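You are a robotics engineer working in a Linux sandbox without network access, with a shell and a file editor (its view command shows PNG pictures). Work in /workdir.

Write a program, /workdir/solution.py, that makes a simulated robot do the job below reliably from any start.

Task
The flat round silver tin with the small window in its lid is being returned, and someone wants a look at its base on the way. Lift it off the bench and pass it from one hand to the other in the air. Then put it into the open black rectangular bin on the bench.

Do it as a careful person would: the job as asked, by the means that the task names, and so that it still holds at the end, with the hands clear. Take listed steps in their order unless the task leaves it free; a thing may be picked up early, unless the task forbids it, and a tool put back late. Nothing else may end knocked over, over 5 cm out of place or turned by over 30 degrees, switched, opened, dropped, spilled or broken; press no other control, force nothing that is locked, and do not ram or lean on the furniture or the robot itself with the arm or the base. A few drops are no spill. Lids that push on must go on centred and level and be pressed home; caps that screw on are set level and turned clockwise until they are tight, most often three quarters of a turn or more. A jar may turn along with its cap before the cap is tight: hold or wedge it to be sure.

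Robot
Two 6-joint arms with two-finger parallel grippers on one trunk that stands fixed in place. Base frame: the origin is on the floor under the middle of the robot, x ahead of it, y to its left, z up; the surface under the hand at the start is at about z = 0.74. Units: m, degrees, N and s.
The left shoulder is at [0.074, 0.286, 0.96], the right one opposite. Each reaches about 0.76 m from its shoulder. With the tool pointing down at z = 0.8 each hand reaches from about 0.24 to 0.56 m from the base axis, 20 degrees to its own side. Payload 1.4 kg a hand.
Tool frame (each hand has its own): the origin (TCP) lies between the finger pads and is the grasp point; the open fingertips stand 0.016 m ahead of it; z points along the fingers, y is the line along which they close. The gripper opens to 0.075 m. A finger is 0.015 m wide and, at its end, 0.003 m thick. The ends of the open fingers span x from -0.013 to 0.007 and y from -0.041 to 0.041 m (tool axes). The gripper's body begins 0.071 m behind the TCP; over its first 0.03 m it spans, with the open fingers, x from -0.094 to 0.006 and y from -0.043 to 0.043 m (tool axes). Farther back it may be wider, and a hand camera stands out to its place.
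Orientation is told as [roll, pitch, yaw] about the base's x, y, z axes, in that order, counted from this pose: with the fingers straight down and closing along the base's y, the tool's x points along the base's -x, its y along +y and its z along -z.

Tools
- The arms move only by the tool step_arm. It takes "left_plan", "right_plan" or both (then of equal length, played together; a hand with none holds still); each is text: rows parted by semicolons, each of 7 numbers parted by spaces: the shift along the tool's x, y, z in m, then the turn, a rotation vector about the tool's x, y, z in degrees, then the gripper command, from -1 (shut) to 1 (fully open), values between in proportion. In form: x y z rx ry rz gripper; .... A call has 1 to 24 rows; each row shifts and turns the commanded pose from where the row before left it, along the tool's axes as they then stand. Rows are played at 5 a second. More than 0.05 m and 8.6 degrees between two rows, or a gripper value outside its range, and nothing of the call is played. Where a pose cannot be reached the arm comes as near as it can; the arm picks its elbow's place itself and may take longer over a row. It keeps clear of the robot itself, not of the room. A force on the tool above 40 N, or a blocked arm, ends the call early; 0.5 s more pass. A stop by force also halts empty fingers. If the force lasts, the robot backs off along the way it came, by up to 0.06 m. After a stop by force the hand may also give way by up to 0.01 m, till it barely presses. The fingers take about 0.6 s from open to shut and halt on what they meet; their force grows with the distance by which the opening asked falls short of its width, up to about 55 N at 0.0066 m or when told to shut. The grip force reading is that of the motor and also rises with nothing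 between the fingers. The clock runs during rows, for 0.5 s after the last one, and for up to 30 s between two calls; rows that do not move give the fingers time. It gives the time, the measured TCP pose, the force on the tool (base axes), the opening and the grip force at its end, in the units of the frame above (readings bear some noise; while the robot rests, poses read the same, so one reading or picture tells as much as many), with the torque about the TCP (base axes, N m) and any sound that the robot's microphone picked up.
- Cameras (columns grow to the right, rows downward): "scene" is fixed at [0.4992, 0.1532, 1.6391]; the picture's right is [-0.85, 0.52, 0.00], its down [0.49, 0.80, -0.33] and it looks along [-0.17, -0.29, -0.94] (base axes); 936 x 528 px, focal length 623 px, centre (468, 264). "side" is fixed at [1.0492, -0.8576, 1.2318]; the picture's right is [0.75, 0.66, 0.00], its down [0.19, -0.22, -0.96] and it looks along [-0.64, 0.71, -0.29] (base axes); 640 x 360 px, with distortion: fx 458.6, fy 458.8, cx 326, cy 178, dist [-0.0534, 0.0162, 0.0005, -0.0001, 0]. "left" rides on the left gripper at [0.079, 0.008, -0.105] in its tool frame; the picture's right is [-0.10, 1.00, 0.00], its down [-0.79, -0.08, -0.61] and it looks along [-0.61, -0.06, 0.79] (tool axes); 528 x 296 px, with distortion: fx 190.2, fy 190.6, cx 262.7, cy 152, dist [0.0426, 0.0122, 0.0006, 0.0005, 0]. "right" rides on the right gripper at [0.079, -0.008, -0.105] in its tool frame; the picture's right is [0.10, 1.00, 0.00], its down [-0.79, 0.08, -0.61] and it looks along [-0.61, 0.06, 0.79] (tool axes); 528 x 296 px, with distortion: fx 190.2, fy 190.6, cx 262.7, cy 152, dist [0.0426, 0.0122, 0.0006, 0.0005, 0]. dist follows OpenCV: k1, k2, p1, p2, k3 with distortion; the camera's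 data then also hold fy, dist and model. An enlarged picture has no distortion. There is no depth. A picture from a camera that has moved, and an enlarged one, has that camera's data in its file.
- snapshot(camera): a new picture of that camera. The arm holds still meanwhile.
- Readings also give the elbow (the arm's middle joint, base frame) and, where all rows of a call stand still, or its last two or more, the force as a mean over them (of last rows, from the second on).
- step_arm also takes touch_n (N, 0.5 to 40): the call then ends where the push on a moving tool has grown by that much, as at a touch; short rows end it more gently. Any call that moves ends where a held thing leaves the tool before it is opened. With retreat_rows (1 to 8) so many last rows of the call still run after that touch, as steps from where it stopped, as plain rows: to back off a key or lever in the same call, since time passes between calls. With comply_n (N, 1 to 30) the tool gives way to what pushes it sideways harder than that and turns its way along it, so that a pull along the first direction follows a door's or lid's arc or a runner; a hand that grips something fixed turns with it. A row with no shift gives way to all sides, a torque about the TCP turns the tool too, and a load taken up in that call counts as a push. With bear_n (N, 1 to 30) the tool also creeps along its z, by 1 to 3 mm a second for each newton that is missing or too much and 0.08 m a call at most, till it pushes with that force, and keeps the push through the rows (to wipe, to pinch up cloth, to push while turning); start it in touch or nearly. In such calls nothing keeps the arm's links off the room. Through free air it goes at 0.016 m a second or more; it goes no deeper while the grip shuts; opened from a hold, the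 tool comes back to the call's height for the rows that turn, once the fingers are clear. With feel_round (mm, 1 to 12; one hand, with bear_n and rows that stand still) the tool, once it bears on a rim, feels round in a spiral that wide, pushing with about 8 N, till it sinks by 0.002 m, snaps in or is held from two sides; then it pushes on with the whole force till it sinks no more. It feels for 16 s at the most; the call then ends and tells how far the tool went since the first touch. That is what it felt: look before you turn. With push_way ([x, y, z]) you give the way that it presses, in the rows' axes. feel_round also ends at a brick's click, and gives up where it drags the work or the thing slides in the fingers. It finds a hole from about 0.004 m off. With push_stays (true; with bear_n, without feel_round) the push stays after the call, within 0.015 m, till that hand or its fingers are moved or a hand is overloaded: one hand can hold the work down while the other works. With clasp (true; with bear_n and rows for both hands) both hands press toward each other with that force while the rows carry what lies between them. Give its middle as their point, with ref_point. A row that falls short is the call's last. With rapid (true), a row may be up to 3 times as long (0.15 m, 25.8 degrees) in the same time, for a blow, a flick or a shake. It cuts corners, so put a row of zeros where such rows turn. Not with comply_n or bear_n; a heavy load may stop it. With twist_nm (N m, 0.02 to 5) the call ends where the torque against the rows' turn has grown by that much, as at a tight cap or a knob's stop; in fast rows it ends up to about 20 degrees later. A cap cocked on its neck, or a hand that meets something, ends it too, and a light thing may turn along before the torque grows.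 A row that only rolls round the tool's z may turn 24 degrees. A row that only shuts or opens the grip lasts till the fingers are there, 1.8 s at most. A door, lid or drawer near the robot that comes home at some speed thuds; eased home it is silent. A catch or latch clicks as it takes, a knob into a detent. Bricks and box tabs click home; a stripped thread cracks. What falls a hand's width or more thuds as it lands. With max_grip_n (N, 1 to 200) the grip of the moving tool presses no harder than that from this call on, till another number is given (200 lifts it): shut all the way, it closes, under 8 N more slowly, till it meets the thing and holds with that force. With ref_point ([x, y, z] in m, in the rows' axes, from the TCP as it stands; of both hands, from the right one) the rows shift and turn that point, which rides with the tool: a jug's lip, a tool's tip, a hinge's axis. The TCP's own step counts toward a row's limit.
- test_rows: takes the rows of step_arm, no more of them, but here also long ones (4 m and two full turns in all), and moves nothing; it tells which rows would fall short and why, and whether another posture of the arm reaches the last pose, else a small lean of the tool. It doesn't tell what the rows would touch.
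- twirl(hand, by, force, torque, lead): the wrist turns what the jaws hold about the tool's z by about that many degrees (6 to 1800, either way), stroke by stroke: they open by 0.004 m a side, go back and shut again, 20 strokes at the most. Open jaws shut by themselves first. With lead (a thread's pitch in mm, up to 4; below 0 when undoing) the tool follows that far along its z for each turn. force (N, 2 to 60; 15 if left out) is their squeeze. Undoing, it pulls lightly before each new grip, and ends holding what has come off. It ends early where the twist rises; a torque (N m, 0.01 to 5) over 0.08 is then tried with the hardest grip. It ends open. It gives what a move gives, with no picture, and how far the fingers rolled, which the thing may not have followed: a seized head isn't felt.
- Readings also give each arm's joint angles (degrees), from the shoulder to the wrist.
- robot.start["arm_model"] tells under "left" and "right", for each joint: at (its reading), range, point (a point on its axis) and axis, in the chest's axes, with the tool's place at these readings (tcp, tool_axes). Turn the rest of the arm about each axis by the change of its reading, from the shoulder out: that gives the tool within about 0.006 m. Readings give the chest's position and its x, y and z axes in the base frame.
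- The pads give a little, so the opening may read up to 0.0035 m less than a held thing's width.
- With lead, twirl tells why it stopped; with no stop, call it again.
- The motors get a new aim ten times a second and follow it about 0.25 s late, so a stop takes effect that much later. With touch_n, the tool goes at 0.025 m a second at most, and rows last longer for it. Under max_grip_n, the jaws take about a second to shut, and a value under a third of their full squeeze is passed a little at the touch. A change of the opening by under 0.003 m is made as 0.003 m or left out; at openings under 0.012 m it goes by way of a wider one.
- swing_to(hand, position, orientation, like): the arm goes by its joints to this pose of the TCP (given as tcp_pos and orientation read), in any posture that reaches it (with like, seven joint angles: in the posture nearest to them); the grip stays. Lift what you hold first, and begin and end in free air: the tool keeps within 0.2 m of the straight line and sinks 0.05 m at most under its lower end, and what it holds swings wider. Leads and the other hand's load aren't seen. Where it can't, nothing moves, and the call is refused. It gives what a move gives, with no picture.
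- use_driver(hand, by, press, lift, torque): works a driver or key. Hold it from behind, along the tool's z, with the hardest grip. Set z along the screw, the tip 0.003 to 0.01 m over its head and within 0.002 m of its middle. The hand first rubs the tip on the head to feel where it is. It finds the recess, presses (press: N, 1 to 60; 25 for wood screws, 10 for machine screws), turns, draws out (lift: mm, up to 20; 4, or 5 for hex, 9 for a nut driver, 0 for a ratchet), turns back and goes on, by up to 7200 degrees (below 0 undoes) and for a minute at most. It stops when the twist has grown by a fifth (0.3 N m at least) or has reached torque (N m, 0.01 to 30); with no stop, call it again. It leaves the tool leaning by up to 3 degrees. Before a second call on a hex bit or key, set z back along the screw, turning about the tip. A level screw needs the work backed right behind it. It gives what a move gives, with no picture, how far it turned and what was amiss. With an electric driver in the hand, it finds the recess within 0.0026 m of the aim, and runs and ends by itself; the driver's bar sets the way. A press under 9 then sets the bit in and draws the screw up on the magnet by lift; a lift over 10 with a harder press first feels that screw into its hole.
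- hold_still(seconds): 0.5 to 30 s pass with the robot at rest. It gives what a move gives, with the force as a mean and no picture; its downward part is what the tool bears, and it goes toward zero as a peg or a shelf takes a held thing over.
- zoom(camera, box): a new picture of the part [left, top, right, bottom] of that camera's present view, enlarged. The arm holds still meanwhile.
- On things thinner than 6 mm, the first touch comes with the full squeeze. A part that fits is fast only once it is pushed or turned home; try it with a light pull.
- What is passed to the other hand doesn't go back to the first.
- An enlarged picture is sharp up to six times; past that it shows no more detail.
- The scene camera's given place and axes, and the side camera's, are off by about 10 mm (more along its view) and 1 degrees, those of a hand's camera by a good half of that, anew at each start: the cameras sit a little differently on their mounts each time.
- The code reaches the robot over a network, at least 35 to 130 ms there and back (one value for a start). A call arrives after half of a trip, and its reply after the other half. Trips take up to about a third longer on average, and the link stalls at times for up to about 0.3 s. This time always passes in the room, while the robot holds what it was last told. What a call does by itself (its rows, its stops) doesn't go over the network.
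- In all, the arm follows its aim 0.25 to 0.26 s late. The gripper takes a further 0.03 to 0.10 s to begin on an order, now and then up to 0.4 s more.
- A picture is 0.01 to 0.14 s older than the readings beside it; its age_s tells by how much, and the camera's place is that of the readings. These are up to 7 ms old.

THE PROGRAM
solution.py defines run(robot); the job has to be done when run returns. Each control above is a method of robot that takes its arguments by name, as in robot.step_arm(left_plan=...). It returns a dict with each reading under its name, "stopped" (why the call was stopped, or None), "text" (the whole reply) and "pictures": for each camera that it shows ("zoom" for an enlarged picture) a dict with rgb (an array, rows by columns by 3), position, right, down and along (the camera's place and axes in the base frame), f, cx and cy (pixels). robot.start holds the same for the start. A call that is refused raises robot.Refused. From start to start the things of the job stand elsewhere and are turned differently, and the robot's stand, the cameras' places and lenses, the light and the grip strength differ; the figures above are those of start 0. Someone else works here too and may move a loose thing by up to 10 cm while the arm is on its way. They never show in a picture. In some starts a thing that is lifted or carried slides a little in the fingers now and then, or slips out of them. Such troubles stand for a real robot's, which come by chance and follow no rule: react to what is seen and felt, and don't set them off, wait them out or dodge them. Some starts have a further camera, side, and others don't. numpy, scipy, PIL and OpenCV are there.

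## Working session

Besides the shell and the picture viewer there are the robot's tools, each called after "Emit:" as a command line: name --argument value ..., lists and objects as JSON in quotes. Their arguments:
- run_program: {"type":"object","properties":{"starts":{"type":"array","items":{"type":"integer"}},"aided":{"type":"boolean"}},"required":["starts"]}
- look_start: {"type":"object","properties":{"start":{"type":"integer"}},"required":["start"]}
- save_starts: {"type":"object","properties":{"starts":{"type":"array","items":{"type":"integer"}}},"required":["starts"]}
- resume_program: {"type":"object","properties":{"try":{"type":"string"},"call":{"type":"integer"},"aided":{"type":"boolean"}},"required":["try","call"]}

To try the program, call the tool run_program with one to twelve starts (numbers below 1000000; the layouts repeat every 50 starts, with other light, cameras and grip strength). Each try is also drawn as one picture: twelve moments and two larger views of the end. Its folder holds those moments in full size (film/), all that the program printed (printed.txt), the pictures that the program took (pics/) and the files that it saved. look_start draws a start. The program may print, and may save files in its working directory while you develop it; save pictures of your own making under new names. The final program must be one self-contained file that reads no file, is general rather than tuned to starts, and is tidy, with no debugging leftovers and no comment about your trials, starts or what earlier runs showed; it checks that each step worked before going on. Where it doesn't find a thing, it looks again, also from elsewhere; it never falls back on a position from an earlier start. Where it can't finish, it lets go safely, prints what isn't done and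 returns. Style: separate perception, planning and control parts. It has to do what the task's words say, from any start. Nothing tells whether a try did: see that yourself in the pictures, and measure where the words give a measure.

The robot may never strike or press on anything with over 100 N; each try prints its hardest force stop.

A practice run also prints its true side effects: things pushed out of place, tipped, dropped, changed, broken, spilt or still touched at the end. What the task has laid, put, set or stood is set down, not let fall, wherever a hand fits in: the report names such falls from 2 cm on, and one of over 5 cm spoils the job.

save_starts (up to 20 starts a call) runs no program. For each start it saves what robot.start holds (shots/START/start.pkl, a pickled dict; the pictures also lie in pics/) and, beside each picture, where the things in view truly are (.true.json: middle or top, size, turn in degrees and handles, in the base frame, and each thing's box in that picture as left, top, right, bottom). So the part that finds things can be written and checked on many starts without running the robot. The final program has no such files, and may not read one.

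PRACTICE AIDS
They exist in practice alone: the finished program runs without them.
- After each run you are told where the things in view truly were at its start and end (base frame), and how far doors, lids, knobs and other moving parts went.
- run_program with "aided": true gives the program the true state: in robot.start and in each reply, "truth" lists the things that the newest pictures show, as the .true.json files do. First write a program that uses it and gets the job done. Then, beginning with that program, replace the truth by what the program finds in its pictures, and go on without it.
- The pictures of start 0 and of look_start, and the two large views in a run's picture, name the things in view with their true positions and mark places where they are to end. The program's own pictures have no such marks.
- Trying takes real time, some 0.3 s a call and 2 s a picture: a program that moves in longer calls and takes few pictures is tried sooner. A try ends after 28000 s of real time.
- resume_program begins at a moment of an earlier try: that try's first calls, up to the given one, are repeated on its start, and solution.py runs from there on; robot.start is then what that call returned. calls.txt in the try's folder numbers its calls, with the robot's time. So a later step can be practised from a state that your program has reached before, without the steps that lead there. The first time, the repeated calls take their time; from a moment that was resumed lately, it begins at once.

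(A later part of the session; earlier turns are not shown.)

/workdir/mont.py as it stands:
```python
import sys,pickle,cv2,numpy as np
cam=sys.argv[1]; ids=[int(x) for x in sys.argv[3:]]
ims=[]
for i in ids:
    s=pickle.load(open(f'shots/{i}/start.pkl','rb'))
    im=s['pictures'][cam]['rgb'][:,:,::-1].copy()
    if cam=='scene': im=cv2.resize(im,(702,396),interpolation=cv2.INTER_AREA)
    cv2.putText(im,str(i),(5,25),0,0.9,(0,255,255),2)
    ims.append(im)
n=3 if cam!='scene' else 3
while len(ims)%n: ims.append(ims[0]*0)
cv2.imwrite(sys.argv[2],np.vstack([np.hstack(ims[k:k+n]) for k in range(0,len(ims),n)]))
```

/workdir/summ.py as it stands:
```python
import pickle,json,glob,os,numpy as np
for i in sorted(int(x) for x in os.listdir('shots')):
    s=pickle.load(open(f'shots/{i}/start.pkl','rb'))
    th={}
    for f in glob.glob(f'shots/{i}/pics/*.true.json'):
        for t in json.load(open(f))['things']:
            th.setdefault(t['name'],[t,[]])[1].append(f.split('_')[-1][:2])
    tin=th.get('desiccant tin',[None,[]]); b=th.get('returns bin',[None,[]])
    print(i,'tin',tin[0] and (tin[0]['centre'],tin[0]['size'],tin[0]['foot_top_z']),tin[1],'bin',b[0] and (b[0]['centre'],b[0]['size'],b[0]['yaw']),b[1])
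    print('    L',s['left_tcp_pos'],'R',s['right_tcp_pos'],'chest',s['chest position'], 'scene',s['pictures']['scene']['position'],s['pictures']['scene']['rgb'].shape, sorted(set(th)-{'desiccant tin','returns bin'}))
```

View /workdir/viz/m1.png

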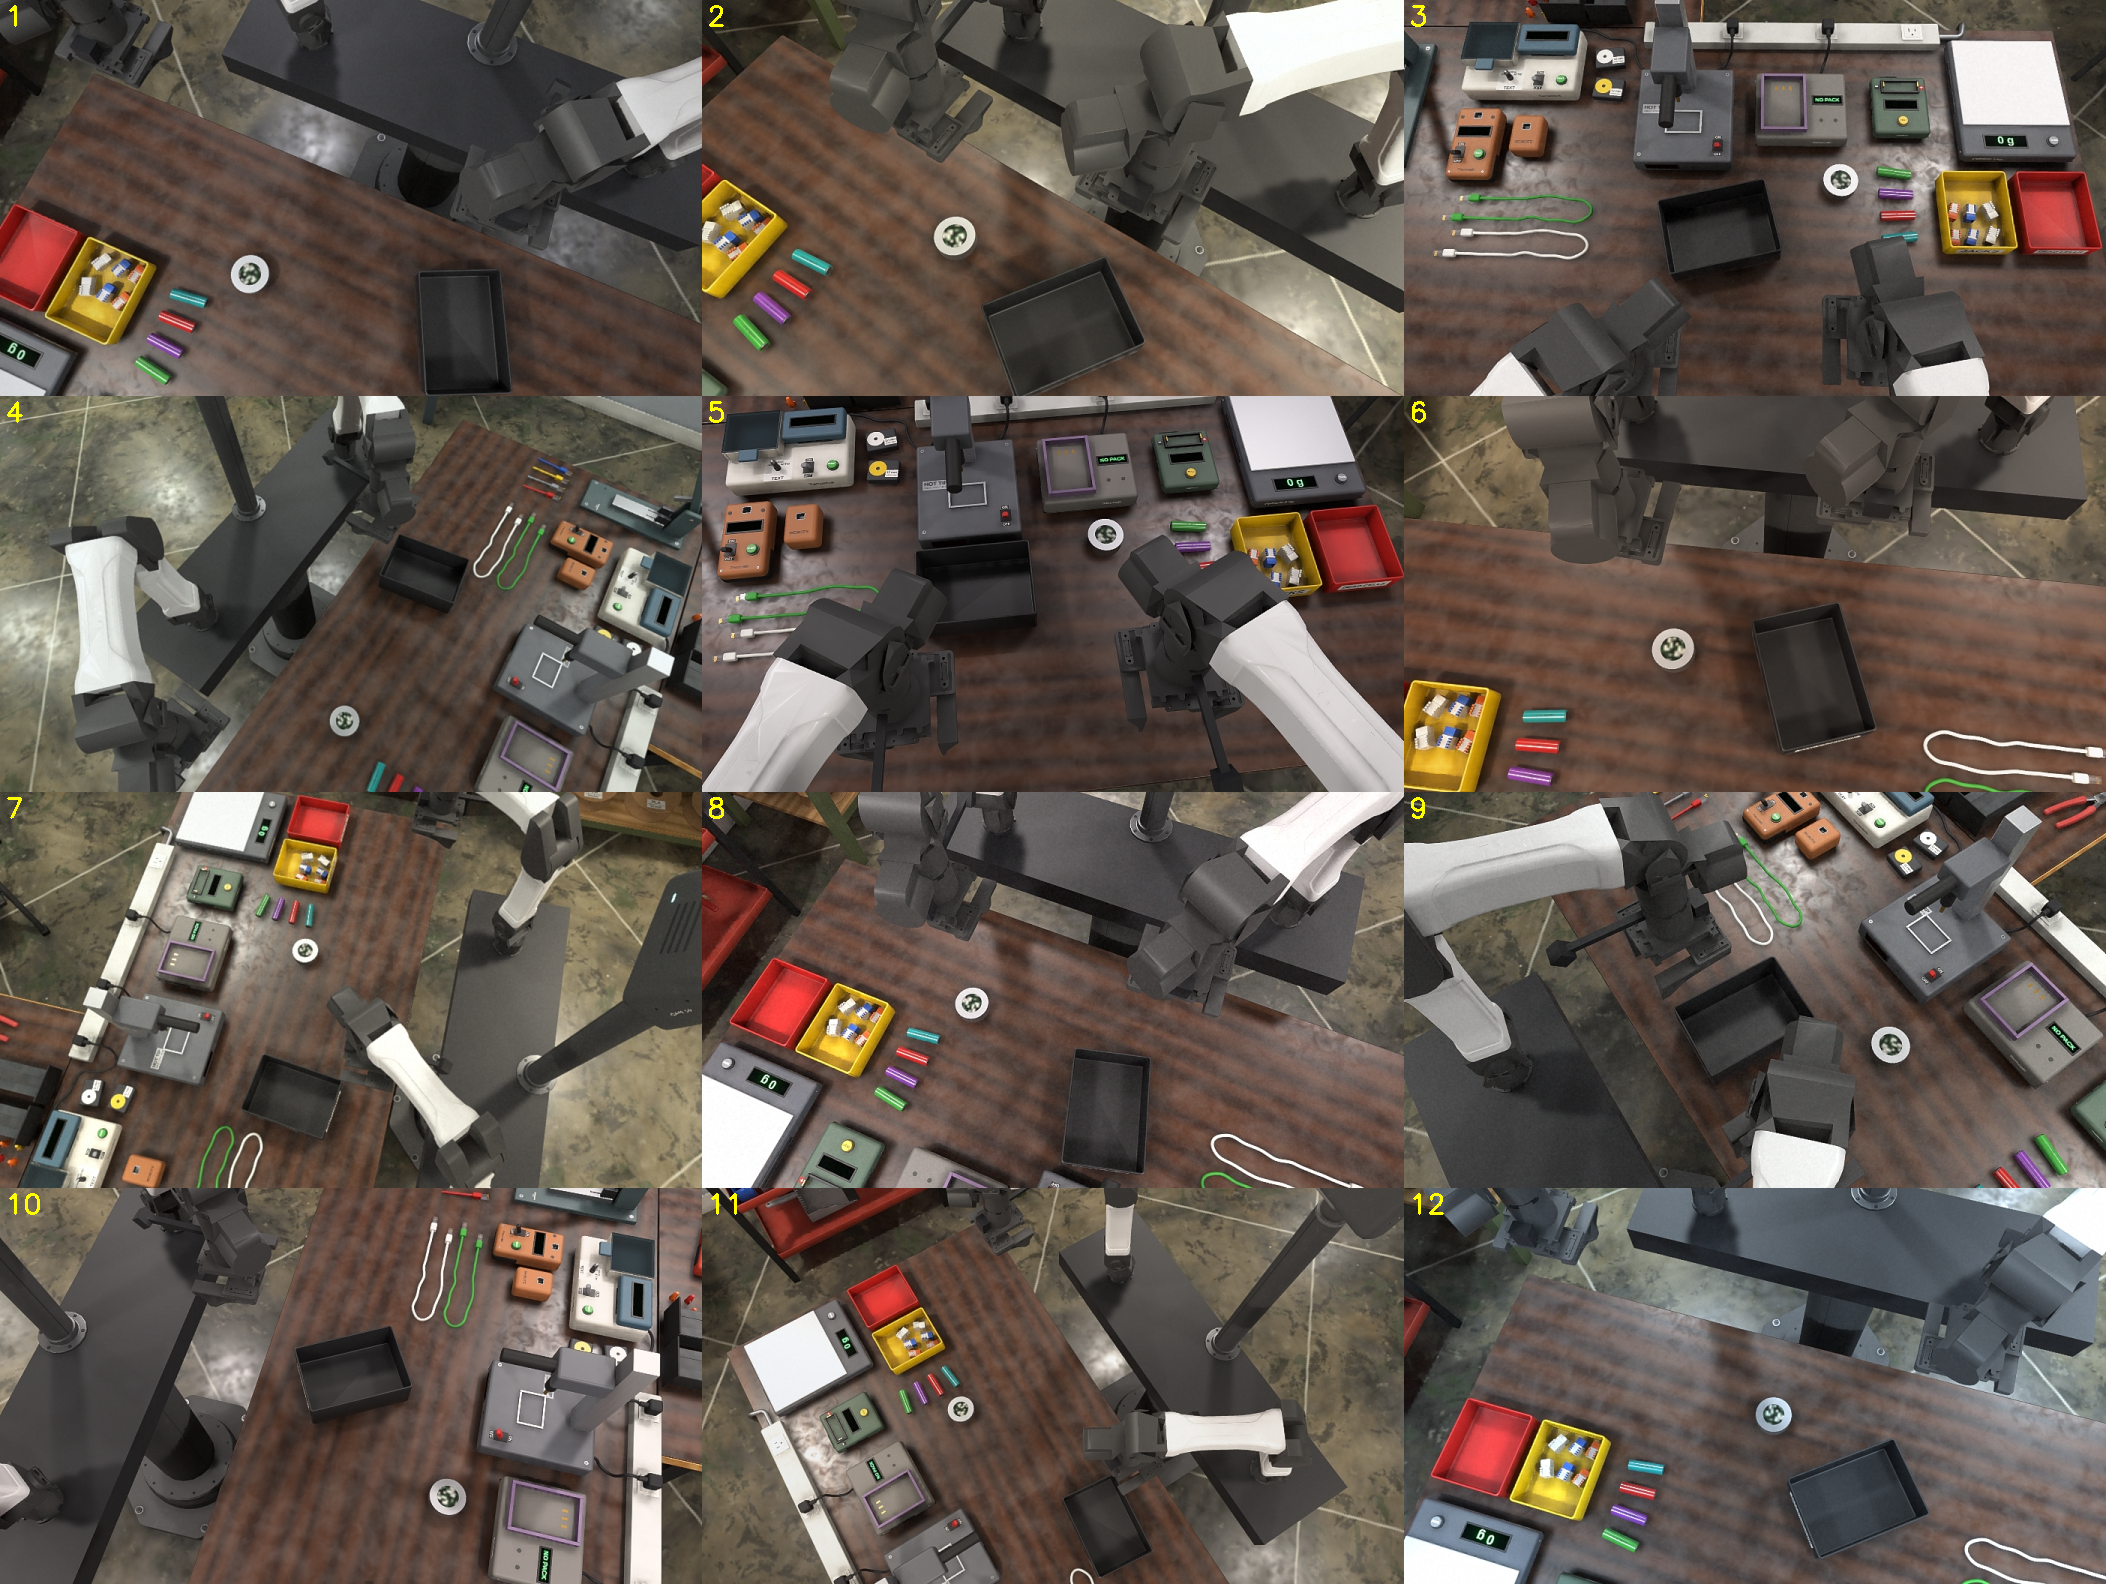

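View /workdir/viz/m2.png

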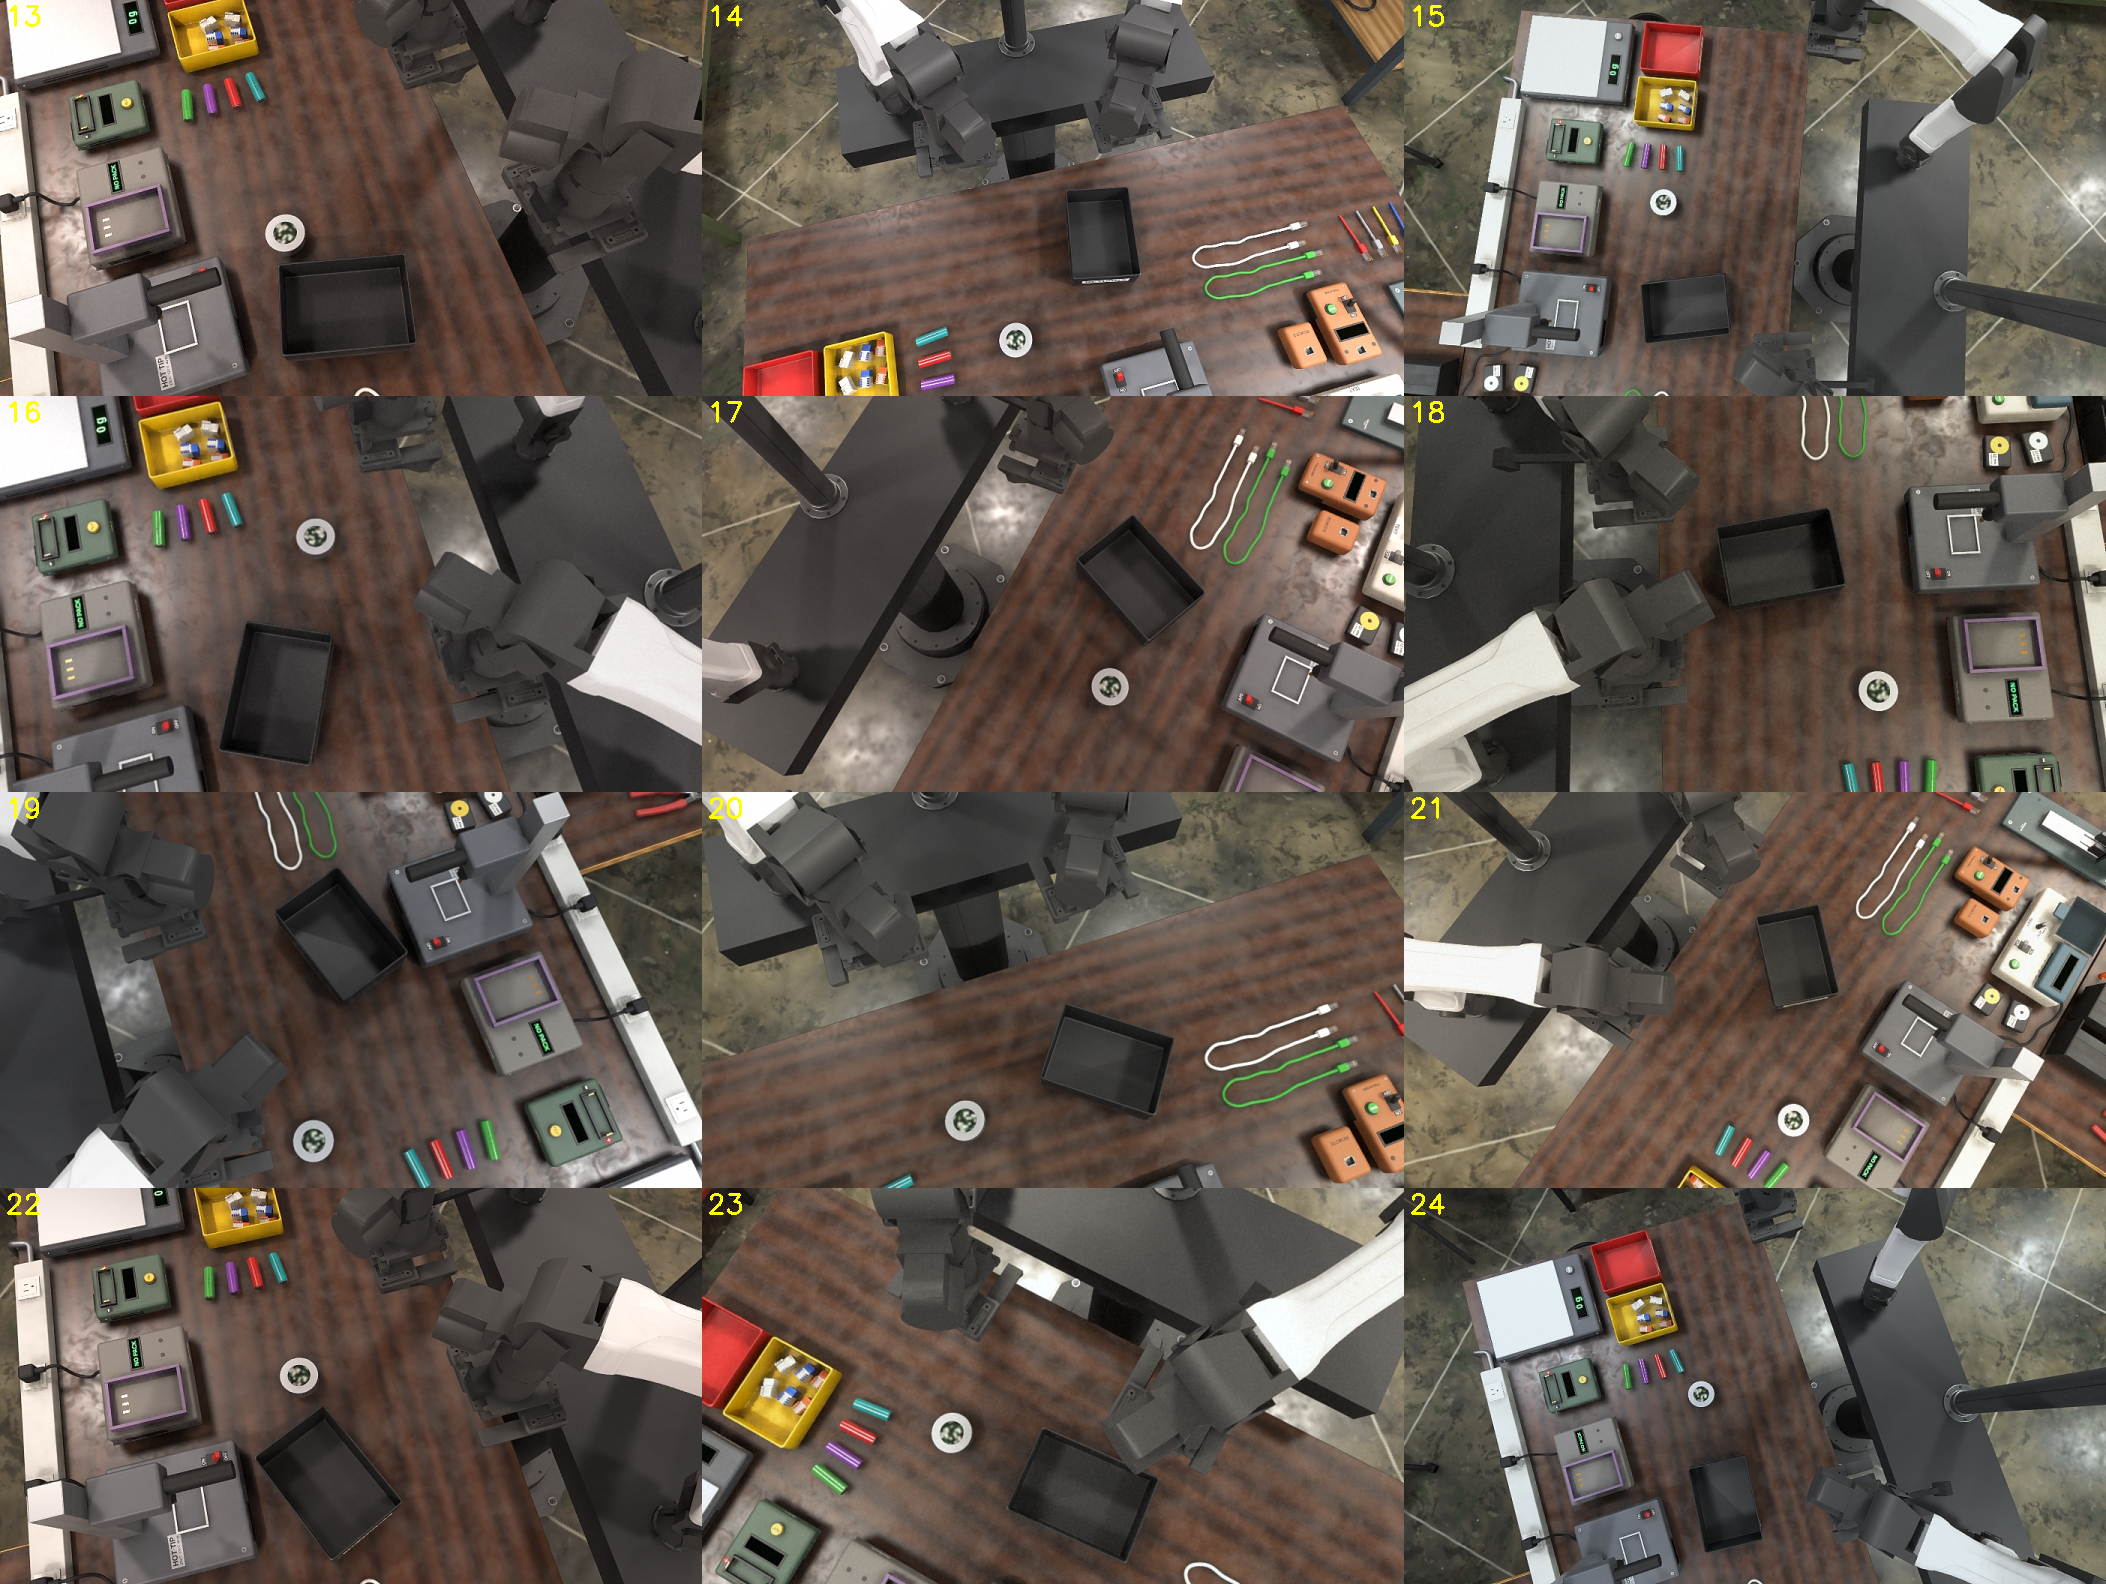

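```bash
cd /workdir; python3 summ.py | tail -20 | grep tin; python3 mont.py side viz/m1.png 1 2 3 5 8 9 13 19 25; python3 mont.py right viz/m2.png 1 2 3 5 8 9 13 19 25; cat shots/*/pics/*.true.json | python3 -c "
import sys,re,json
txt=sys.stdin.read().replace('}{\"time_s','}\n{\"time_s')
seen={}
for l in txt.split('\n'):
    for t in json.loads(l)['things']:
        if t['name'] not in seen: seen[t['name']]=t; print(t)
"
```

```text
40 tin ([0.409, -0.158, 0.752], [0.066, 0.066, 0.025], [0.74, 0.765]) ['si', 'sc', 'ri', 'le'] bin ([0.479, 0.027, 0.775], [0.14, 0.2, 0.07], -47.0) ['si', 'sc', 'ri', 'le']
41 tin ([0.626, -0.19, 0.752], [0.066, 0.066, 0.025], [0.74, 0.765]) ['si', 'sc', 'ri', 'le'] bin ([0.483, 0.028, 0.775], [0.14, 0.2, 0.07], -129.0) ['si', 'sc', 'ri', 'le']
42 tin ([0.585, -0.172, 0.752], [0.066, 0.066, 0.025], [0.74, 0.765]) ['si', 'sc', 'ri', 'le'] bin ([0.517, 0.057, 0.775], [0.14, 0.2, 0.07], 135.0) ['si', 'sc', 'ri', 'le']
43 tin ([0.668, -0.18, 0.752], [0.066, 0.066, 0.025], [0.74, 0.765]) ['si', 'sc', 'ri', 'le'] bin ([0.503, 0.05, 0.775], [0.14, 0.2, 0.07], -106.0) ['si', 'sc', 'ri', 'le']
44 tin ([0.411, -0.166, 0.752], [0.066, 0.066, 0.025], [0.74, 0.765]) ['si', 'sc', 'ri', 'le'] bin ([0.489, 0.055, 0.775], [0.14, 0.2, 0.07], 65.0) ['si', 'sc', 'ri', 'le']
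45 tin ([0.502, -0.069, 0.752], [0.066, 0.066, 0.025], [0.74, 0.765]) ['si', 'sc', 'ri', 'le'] bin ([0.635, 0.11, 0.775], [0.14, 0.2, 0.07], 84.0) ['si', 'sc', 'ri', 'le']
46 tin ([0.647, -0.185, 0.752], [0.066, 0.066, 0.025], [0.74, 0.765]) ['si', 'sc', 'ri', 'le'] bin ([0.53, 0.035, 0.775], [0.14, 0.2, 0.07], 167.0) ['si', 'sc', 'ri', 'le']
47 tin ([0.551, -0.087, 0.752], [0.066, 0.066, 0.025], [0.74, 0.765]) ['si', 'sc', 'ri', 'le'] bin ([0.411, 0.136, 0.775], [0.14, 0.2, 0.07], -60.0) ['si', 'sc', 'ri', 'le']
48 tin ([0.605, -0.137, 0.752], [0.066, 0.066, 0.025], [0.74, 0.765]) ['si', 'sc', 'ri', 'le'] bin ([0.526, 0.124, 0.775], [0.14, 0.2, 0.07], 87.0) ['si', 'sc', 'ri', 'le']
49 tin ([0.515, -0.142, 0.752], [0.066, 0.066, 0.025], [0.74, 0.765]) ['si', 'sc', 'ri', 'le'] bin ([0.469, 0.102, 0.775], [0.14, 0.2, 0.07], 144.0) ['si', 'sc', 'ri', 'le']
{'name': 'desiccant tin', 'centre': [0.361, -0.252, 0.752], 'size': [0.066, 0.066, 0.025], 'yaw': -98.0, 'tilt': 0, 'foot_top_z': [0.74, 0.765], 'box': [90, 99, 137, 136]}
{'name': 'returns bin', 'centre': [0.542, 0.061, 0.775], 'size': [0.14, 0.2, 0.07], 'yaw': -11.0, 'tilt': 0, 'foot_top_z': [0.74, 0.81], 'box': [232, 146, 316, 210]}
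{'name': 'lithium cell', 'centre': [0.518, -0.37, 0.749], 'size': [0.066, 0.017, 0.018], 'yaw': -83.0, 'tilt': 0, 'foot_top_z': [0.74, 0.758], 'box': [87, 170, 118, 182]}
{'name': 'keystone jack', 'centre': [0.516, -0.47, 0.755], 'size': [0.017, 0.031, 0.022], 'yaw': -98.0, 'tilt': 0, 'foot_top_z': [0.744, 0.766]}
{'name': 'white test lead', 'centre': [0.501, 0.324, 0.743], 'corners': [[0.512, 0.217, 0.743], [0.522, 0.428, 0.746], [0.482, 0.453, 0.746], [0.49, 0.214, 0.743]], 'top_z': 0.746, 'box': [337, 141, 450, 162]}
{'name': 'jacks bin', 'centre': [0.565, -0.51, 0.762], 'size': [0.12, 0.15, 0.045], 'yaw': -90.0, 'tilt': 0, 'foot_top_z': [0.74, 0.785], 'box': [-17, 168, 101, 225]}
{'name': 'dead cells bin', 'centre': [0.615, -0.555, 0.762], 'size': [0.13, 0.15, 0.045], 'yaw': -90.0, 'tilt': 0, 'foot_top_z': [0.74, 0.785], 'box': [-41, 198, 55, 255]}
{'name': 'insert press power switch', 'centre': [0.684, 0.022, 0.795], 'handles': [[0.681, 0.022, 0.801]], 'moves': 'turns', 'axis': [0.0, 1.0, 0.0], 'pivot': [0.69, 0.022, 0.782], 'now': -24.0, 'shut_open': [-24.0, 24.0], 'box': [245, 228, 250, 234]}
{'name': 'green test lead', 'centre': [0.571, 0.424, 0.743], 'corners': [[0.581, 0.317, 0.743], [0.592, 0.528, 0.746], [0.552, 0.553, 0.746], [0.56, 0.314, 0.743]], 'top_z': 0.746, 'box': [290, 158, 391, 178]}
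{'name': 'white lead first plug', 'centre': [0.522, 0.548, 0.746], 'size': [0.014, 0.012, 0.04], 'yaw': 0.0, 'tilt': 90, 'foot_top_z': [0.74, 0.752], 'box': [382, 146, 401, 154]}
{'name': 'white lead second plug', 'centre': [0.482, 0.573, 0.746], 'size': [0.014, 0.012, 0.04], 'yaw': 0.0, 'tilt': 90, 'foot_top_z': [0.74, 0.752], 'box': [399, 130, 421, 139]}
{'name': 'insert press handle', 'centre': [0.753, 0.14, 0.957], 'handles': [[0.672, 0.14, 0.962]], 'moves': 'slides', 'axis': [0.0, 0.0, -1.0], 'now': -0.0, 'shut_open': [0.0, 0.062], 'box': [228, 258, 232, 268]}
```

View /workdir/viz/m1.png

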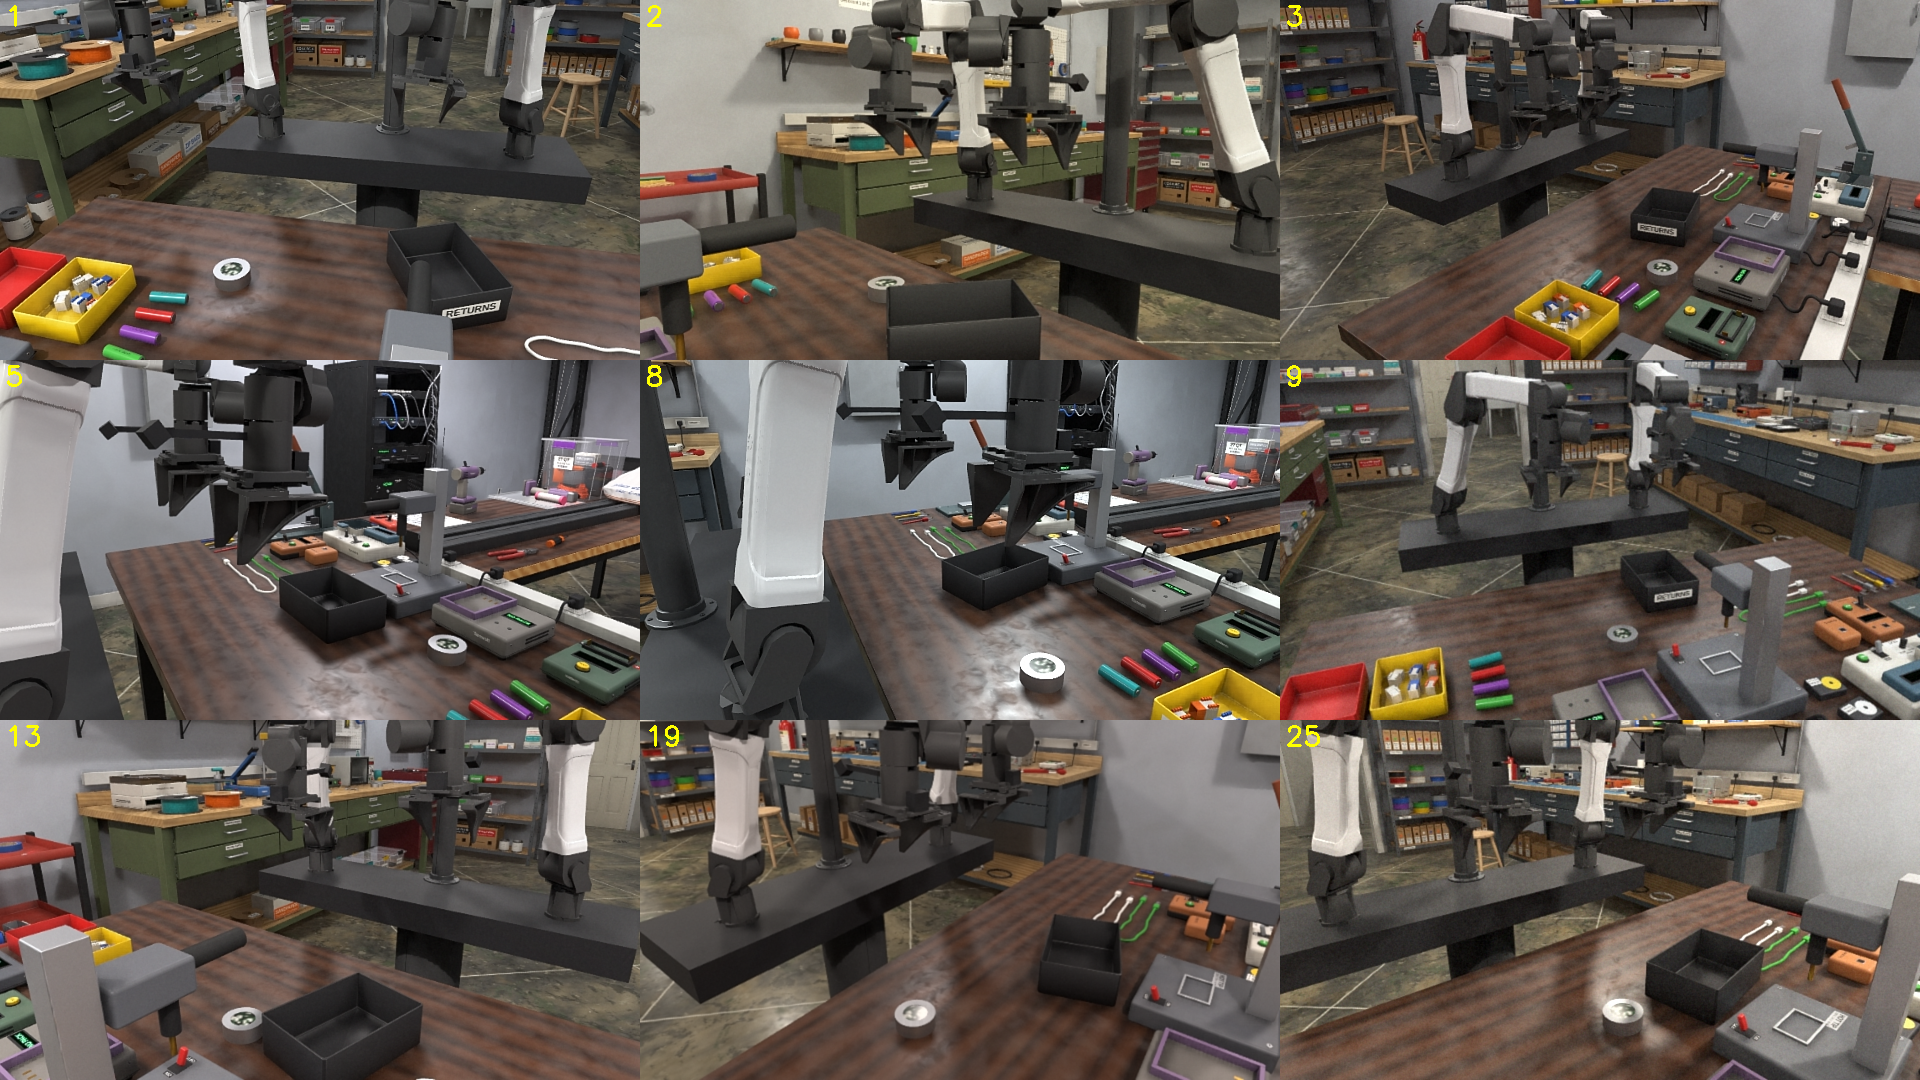

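View /workdir/viz/m2.png

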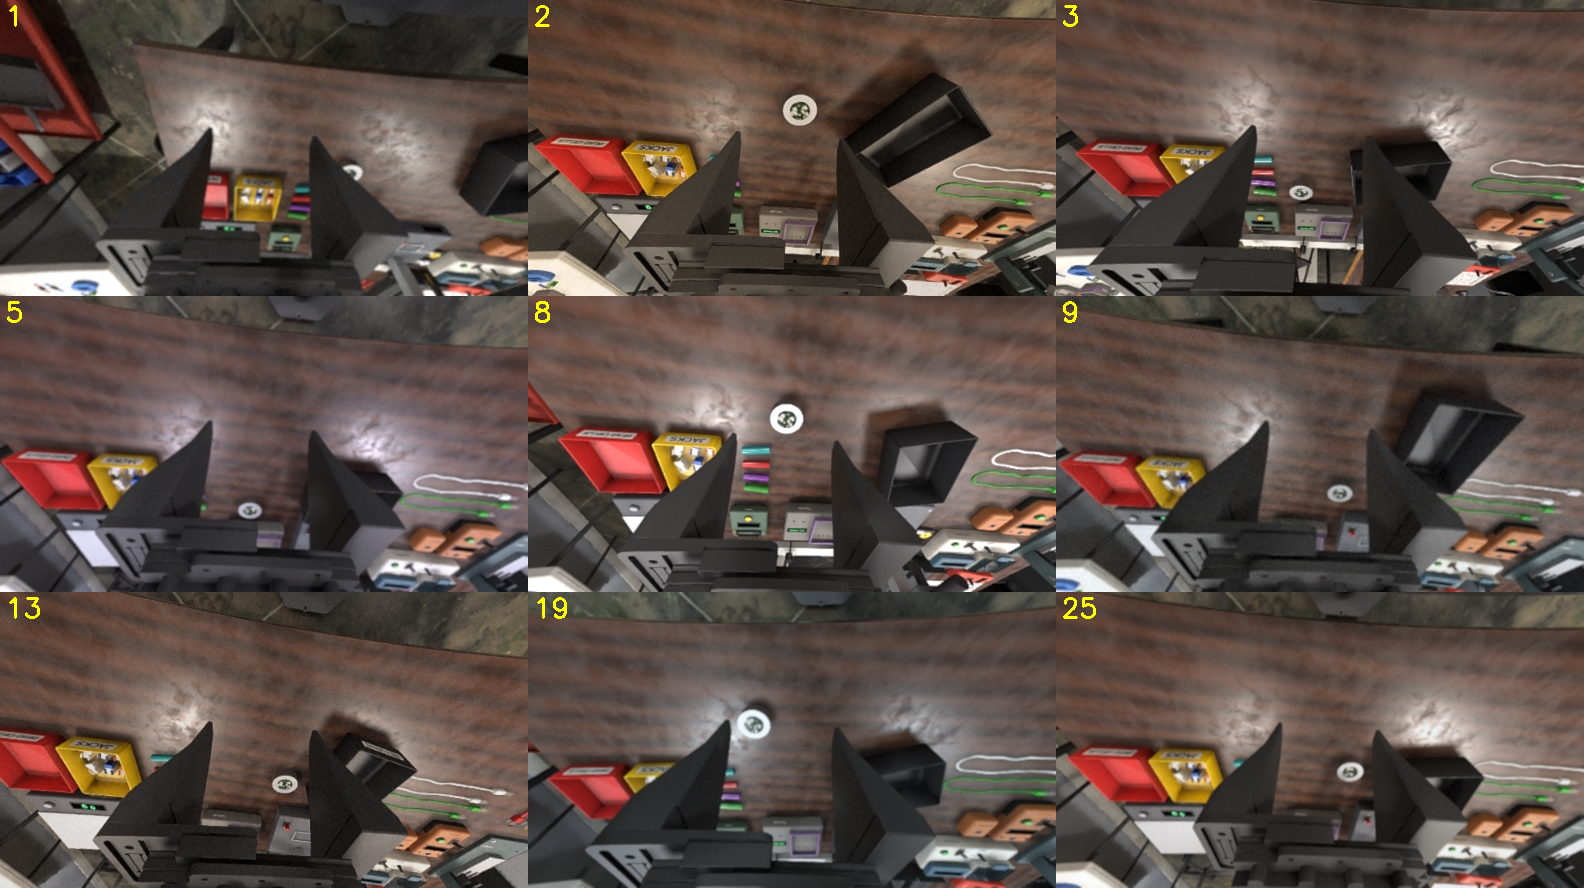

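```bash
cd /workdir; cat > kin.py <<'E'
import numpy as np, pickle, json, glob
from scipy.spatial.transform import Rotation as Rot
R0=np.diag([-1.,1,-1])
def ori2R(o): return Rot.from_euler('xyz',o,degrees=True).as_matrix()@R0
def R2ori(R): return Rot.from_matrix(R@R0.T).as_euler('xyz',degrees=True)
class Arm:
    def __init__(s,st,hand):
        m=st['arm_model'][hand]; k=[0,1,3,4,5,6]
        c=np.array(st['chest position']); A=np.array(st['chest axes']).T
        s.at=np.radians(np.array(m['at'])[k]); s.rng=np.radians(np.array(m['range'])[k])
        s.pt=np.array(m['point'])[k]@A.T+c; s.ax=np.array(m['axis'])[k]@A.T
        s.ax/=np.linalg.norm(s.ax,axis=1)[:,None]
        s.p=A@np.array(m['tcp'])+c; s.R=Rot.from_matrix(A@np.array(m['tool_axes']).T).as_matrix()
    def fk(s,q,full=False):
        R=np.eye(3); t=np.zeros(3); P=[];Ax=[]
        for i in range(6):
            P.append(R@s.pt[i]+t); Ax.append(R@s.ax[i])
            Ri=Rot.from_rotvec(s.ax[i]*(q[i]-s.at[i])).as_matrix()
            t=t+R@(s.pt[i]-Ri@s.pt[i]); R=R@Ri
        if full: return R@s.p+t,R@s.R,np.array(P),np.array(Ax)
        return R@s.p+t,R@s.R
    def ik(s,p,R,q0=None,it=80):
        q=np.array(s.at if q0 is None else q0,float)
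        for _ in range(it):
            pp,RR,P,A=s.fk(q,True)
            e=np.r_[p-pp,0.3*Rot.from_matrix(R@RR.T).as_rotvec()]
            if np.linalg.norm(e)<1e-5: break
            J=np.vstack([np.cross(A,pp-P).T,0.3*A.T])
            dq=J.T@np.linalg.solve(J@J.T+1e-4*np.eye(6),e)
            dq*=min(1,0.3/np.abs(dq).max())
            q=np.clip(q+dq,s.rng[:,0],s.rng[:,1])
        return q,np.linalg.norm(e)
def load(i):
    s=pickle.load(open(f'shots/{i}/start.pkl','rb')); th={}
    for f in glob.glob(f'shots/{i}/pics/*.true.json'):
        for t in json.load(open(f))['things']: th.setdefault(t['name'],t)
    return s,th
def Rz(a): return Rot.from_euler('z',a,degrees=True).as_matrix()
def Ry(a): return Rot.from_euler('y',a,degrees=True).as_matrix()
def Rx(a): return Rot.from_euler('x',a,degrees=True).as_matrix()
E
cat > t1.py <<'E'
from kin import *
np.set_printoptions(precision=3,suppress=True)
s,th=load(0); R=Arm(s,'right'); L=Arm(s,'left')
print(R.fk(R.at)[1], ori2R(s['right_orientation']))
for i in range(50):
    s,th=load(i); c=np.array(th['desiccant tin']['centre']); b=np.array(th['returns bin']['centre'])
    d=c[:2]-[0.06,-0.3]; az=np.degrees(np.arctan2(d[1],d[0]))
    best=None
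    for a in range(0,70,2):
        Rt=Rz(az)@Ry(-a)@R0
        q,e=R.ik(np.r_[c[:2],0.757],Rt)
        if e<1e-3: best=a;break
    print(i,'r %.3f az %.0f'%(np.hypot(*d),az),'min tilt',best,np.degrees(q).round(0),'bin r %.3f'%np.hypot(*(b[:2]-[0.06,0.3])), 'tin-bin %.3f'%np.hypot(*(b-c)[:2]))
E
python3 t1.py; python3 - <<'E'
import pickle,numpy as np
from kin import *
np.set_printoptions(precision=4,suppress=True)
for i in range(0,50,5):
    s,th=load(i)
    for h in ('left','right'):
        p=s['pictures'][h]; R=ori2R(s[h+'_orientation'])
        print(i,h,R.T@(p['position']-s[h+'_tcp_pos']),R.T@p['along'],R.T@p['right'],p['f'],p['cx'],p['cy'],p.get('dist'),p['rgb'].shape)
E
```

```text
[[-1.     0.001  0.001]
 [ 0.001  1.     0.01 ]
 [-0.001  0.01  -1.   ]] [[-1.     0.002  0.002]
 [ 0.002  1.     0.01 ]
 [-0.002  0.01  -1.   ]]
0 r 0.305 az 9 min tilt 0 [  9.  35. 114.  31.  90.  -0.] bin r 0.538 tin-bin 0.362
1 r 0.433 az 8 min tilt 0 [ 8. 59. 69. 53. 90. -0.] bin r 0.410 tin-bin 0.376
2 r 0.366 az 16 min tilt 0 [16. 45. 95. 40. 90. -0.] bin r 0.474 tin-bin 0.228
3 r 0.619 az 3 min tilt 32 [ 3. 78. 32. 38. 90. -0.] bin r 0.612 tin-bin 0.251
4 r 0.387 az -1 min tilt 0 [-1. 49. 88. 44. 90. -0.] bin r 0.403 tin-bin 0.429
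5 r 0.647 az 13 min tilt 38 [13. 83. 25. 34. 90. -0.] bin r 0.583 tin-bin 0.259
6 r 0.400 az 16 min tilt 0 [16. 51. 83. 46. 90. -0.] bin r 0.493 tin-bin 0.220
7 r 0.499 az 10 min tilt 2 [10. 83. 18. 76. 90. -0.] bin r 0.441 tin-bin 0.381
8 r 0.376 az 14 min tilt 0 [14. 47. 92. 42. 90. -0.] bin r 0.500 tin-bin 0.333
9 r 0.627 az 30 min tilt 34 [30. 79. 32. 35. 90. -0.] bin r 0.371 tin-bin 0.256
10 r 0.681 az 16 min tilt 48 [16. 84. 28. 20. 90. -0.] bin r 0.480 tin-bin 0.296
11 r 0.533 az 8 min tilt 10 [ 8. 85. 14. 71. 90. -0.] bin r 0.382 tin-bin 0.463
12 r 0.420 az 33 min tilt 0 [33. 56. 75. 50. 90. -0.] bin r 0.504 tin-bin 0.207
13 r 0.583 az 24 min tilt 22 [24. 83. 20. 55. 90. -0.] bin r 0.520 tin-bin 0.163
14 r 0.577 az 15 min tilt 20 [15. 86. 14. 60. 90. -0.] bin r 0.455 tin-bin 0.280
15 r 0.602 az 14 min tilt 28 [14. 78. 32. 42. 90. -0.] bin r 0.535 tin-bin 0.265
16 r 0.379 az 4 min tilt 0 [ 4. 47. 91. 42. 90. -0.] bin r 0.599 tin-bin 0.272
17 r 0.556 az 25 min tilt 16 [25. 80. 24. 59. 90. -0.] bin r 0.493 tin-bin 0.203
18 r 0.618 az 7 min tilt 30 [ 7. 87. 14. 49. 90. -0.] bin r 0.542 tin-bin 0.279
19 r 0.371 az 13 min tilt 0 [13. 46. 93. 41. 90. -0.] bin r 0.562 tin-bin 0.350
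20 r 0.524 az 19 min tilt 8 [19. 83. 20. 70. 90. -0.] bin r 0.511 tin-bin 0.261
21 r 0.671 az 13 min tilt 44 [13. 88. 18. 30. 90. -0.] bin r 0.495 tin-bin 0.348
22 r 0.511 az 24 min tilt 6 [24. 78. 29. 67. 90. -0.] bin r 0.502 tin-bin 0.196
23 r 0.461 az 22 min tilt 0 [22. 66. 53. 61. 90. -0.] bin r 0.456 tin-bin 0.235
24 r 0.478 az 10 min tilt 0 [10. 73. 39. 68. 90. -0.] bin r 0.548 tin-bin 0.272
25 r 0.546 az 33 min tilt 14 [33. 79. 28. 60. 90. -0.] bin r 0.498 tin-bin 0.194
26 r 0.527 az 22 min tilt 10 [22. 77. 30. 62. 90. -0.] bin r 0.516 tin-bin 0.215
27 r 0.497 az 29 min tilt 2 [29. 81. 24. 73. 90. -0.] bin r 0.442 tin-bin 0.208
28 r 0.588 az 14 min tilt 24 [14. 78. 29. 48. 90. -0.] bin r 0.480 tin-bin 0.299
29 r 0.502 az 21 min tilt 4 [21. 77. 31. 68. 90. -0.] bin r 0.507 tin-bin 0.204
30 r 0.566 az 25 min tilt 18 [25. 82. 22. 59. 90. -0.] bin r 0.416 tin-bin 0.253
31 r 0.461 az 8 min tilt 0 [ 8. 67. 53. 61. 90. -0.] bin r 0.523 tin-bin 0.328
32 r 0.323 az 19 min tilt 0 [ 19.  38. 109.  33.  90.  -0.] bin r 0.433 tin-bin 0.294
33 r 0.537 az 16 min tilt 12 [16. 78. 29. 61. 90. -0.] bin r 0.471 tin-bin 0.268
34 r 0.524 az 11 min tilt 8 [11. 84. 16. 72. 90. -0.] bin r 0.488 tin-bin 0.282
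35 r 0.348 az 27 min tilt 0 [ 27.  42. 101.  37.  90.  -0.] bin r 0.396 tin-bin 0.278
36 r 0.553 az 17 min tilt 16 [17. 78. 30. 56. 90. -0.] bin r 0.636 tin-bin 0.187
37 r 0.557 az 18 min tilt 16 [18. 81. 24. 60. 90. -0.] bin r 0.376 tin-bin 0.340
38 r 0.404 az 7 min tilt 0 [ 7. 52. 81. 47. 90. -0.] bin r 0.406 tin-bin 0.387
39 r 0.708 az 24 min tilt 56 [24. 89. 23. 12. 90. -0.] bin r 0.550 tin-bin 0.199
40 r 0.377 az 22 min tilt 0 [22. 47. 91. 42. 90. -0.] bin r 0.500 tin-bin 0.198
41 r 0.577 az 11 min tilt 20 [11. 86. 14. 60. 90. -0.] bin r 0.503 tin-bin 0.261
42 r 0.540 az 14 min tilt 12 [14. 82. 21. 65. 90. -0.] bin r 0.518 tin-bin 0.239
43 r 0.620 az 11 min tilt 32 [11. 79. 31. 38. 90. -0.] bin r 0.509 tin-bin 0.283
44 r 0.376 az 21 min tilt 0 [21. 47. 92. 42. 90. -0.] bin r 0.494 tin-bin 0.234
45 r 0.499 az 28 min tilt 2 [28. 84. 18. 76. 90. -0.] bin r 0.606 tin-bin 0.223
46 r 0.598 az 11 min tilt 26 [11. 81. 26. 48. 90. -0.] bin r 0.540 tin-bin 0.249
47 r 0.535 az 23 min tilt 12 [23. 77. 32. 60. 90. -0.] bin r 0.387 tin-bin 0.263
48 r 0.569 az 17 min tilt 20 [17. 77. 32. 51. 90. -0.] bin r 0.498 tin-bin 0.273
49 r 0.482 az 19 min tilt 0 [19. 75. 35. 69. 90. -0.] bin r 0.454 tin-bin 0.248
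0 left [ 0.0787  0.0082 -0.1043] [-0.61   -0.0606  0.7901] [-0.0978  0.9951  0.0006] 190.2 262.7 152.0 [0.0426 0.0122 0.0006 0.0005 0.    ] (296, 528, 3)
0 right [ 0.0792 -0.0077 -0.1046] [-0.6094  0.0596  0.7906] [0.0982 0.9952 0.0007] 190.2 262.7 152.0 [0.0426 0.0122 0.0006 0.0005 0.    ] (296, 528, 3)
5 left [ 0.0796  0.008  -0.1045] [-0.6095 -0.0608  0.7903] [-0.0986  0.9951  0.0006] 190.2 262.7 152.0 [0.0426 0.0122 0.0006 0.0005 0.    ] (296, 528, 3)
5 right [ 0.0792 -0.0076 -0.1045] [-0.6096  0.0573  0.7906] [0.0959 0.9954 0.0019] 190.2 262.7 152.0 [0.0426 0.0122 0.0006 0.0005 0.    ] (296, 528, 3)
10 left [ 0.0786  0.0077 -0.1046] [-0.6094 -0.0605  0.7905] [-0.099   0.9951 -0.0002] 190.2 262.7 152.0 [0.0426 0.0122 0.0006 0.0005 0.    ] (296, 528, 3)
10 right [ 0.0791 -0.0076 -0.1047] [-0.6092  0.0597  0.7908] [ 0.0968  0.9953 -0.0005] 190.2 262.7 152.0 [0.0426 0.0122 0.0006 0.0005 0.    ] (296, 528, 3)
15 left [ 0.0793  0.0087 -0.1043] [-0.6111 -0.06    0.7893] [-0.0972  0.9952  0.0004] 190.2 262.7 152.0 [0.0426 0.0122 0.0006 0.0005 0.    ] (296, 528, 3)
15 right [ 0.0792 -0.0078 -0.1046] [-0.6098  0.0594  0.7903] [ 0.0969  0.9953 -0.0001] 190.2 262.7 152.0 [0.0426 0.0122 0.0006 0.0005 0.    ] (296, 528, 3)
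20 left [ 0.0796  0.0083 -0.1044] [-0.6077 -0.0595  0.7919] [-0.0984  0.9951 -0.0008] 190.2 262.7 152.0 [0.0426 0.0122 0.0006 0.0005 0.    ] (296, 528, 3)
20 right [ 0.0791 -0.0075 -0.1046] [-0.6089  0.0601  0.791 ] [ 0.097   0.9953 -0.001 ] 190.2 262.7 152.0 [0.0426 0.0122 0.0006 0.0005 0.    ] (296, 528, 3)
25 left [ 0.0784  0.0078 -0.1046] [-0.609  -0.0595  0.7909] [-0.0975  0.9953 -0.0002] 190.2 262.7 152.0 [0.0426 0.0122 0.0006 0.0005 0.    ] (296, 528, 3)
25 right [ 0.0789 -0.0078 -0.1047] [-0.609   0.0592  0.791 ] [ 0.0965  0.9953 -0.0001] 190.2 262.7 152.0 [0.0426 0.0122 0.0006 0.0005 0.    ] (296, 528, 3)
30 left [ 0.0795  0.0071 -0.1045] [-0.61   -0.0601  0.7901] [-0.0965  0.9953  0.0013] 190.2 262.7 152.0 [0.0426 0.0122 0.0006 0.0005 0.    ] (296, 528, 3)
30 right [ 0.0792 -0.0078 -0.1045] [-0.6095  0.0601  0.7905] [0.0988 0.9952 0.0004] 190.2 262.7 152.0 [0.0426 0.0122 0.0006 0.0005 0.    ] (296, 528, 3)
35 left [ 0.0791  0.0083 -0.1044] [-0.6106 -0.057   0.7899] [-0.0959  0.9953 -0.0023] 190.2 262.7 152.0 [0.0426 0.0122 0.0006 0.0005 0.    ] (296, 528, 3)
35 right [ 0.0792 -0.0079 -0.1044] [-0.6111  0.0605  0.7892] [ 0.0977  0.9953 -0.0006] 190.2 262.7 152.0 [0.0426 0.0122 0.0006 0.0005 0.    ] (296, 528, 3)
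40 left [ 0.0785  0.0075 -0.1044] [-0.6107 -0.0606  0.7896] [-0.0983  0.9952  0.0003] 190.2 262.7 152.0 [0.0426 0.0122 0.0006 0.0005 0.    ] (296, 528, 3)
40 right [ 0.0795 -0.0078 -0.1044] [-0.6104  0.0596  0.7898] [ 0.0968  0.9953 -0.0003] 190.2 262.7 152.0 [0.0426 0.0122 0.0006 0.0005 0.    ] (296, 528, 3)
45 left [ 0.08    0.0073 -0.1044] [-0.6093 -0.06    0.7906] [-0.0984  0.9952 -0.0002] 190.2 262.7 152.0 [0.0426 0.0122 0.0006 0.0005 0.    ] (296, 528, 3)
45 right [ 0.0792 -0.0076 -0.1046] [-0.6105  0.0596  0.7897] [0.0975 0.9952 0.0001] 190.2 262.7 152.0 [0.0426 0.0122 0.0006 0.0005 0.    ] (296, 528, 3)
```

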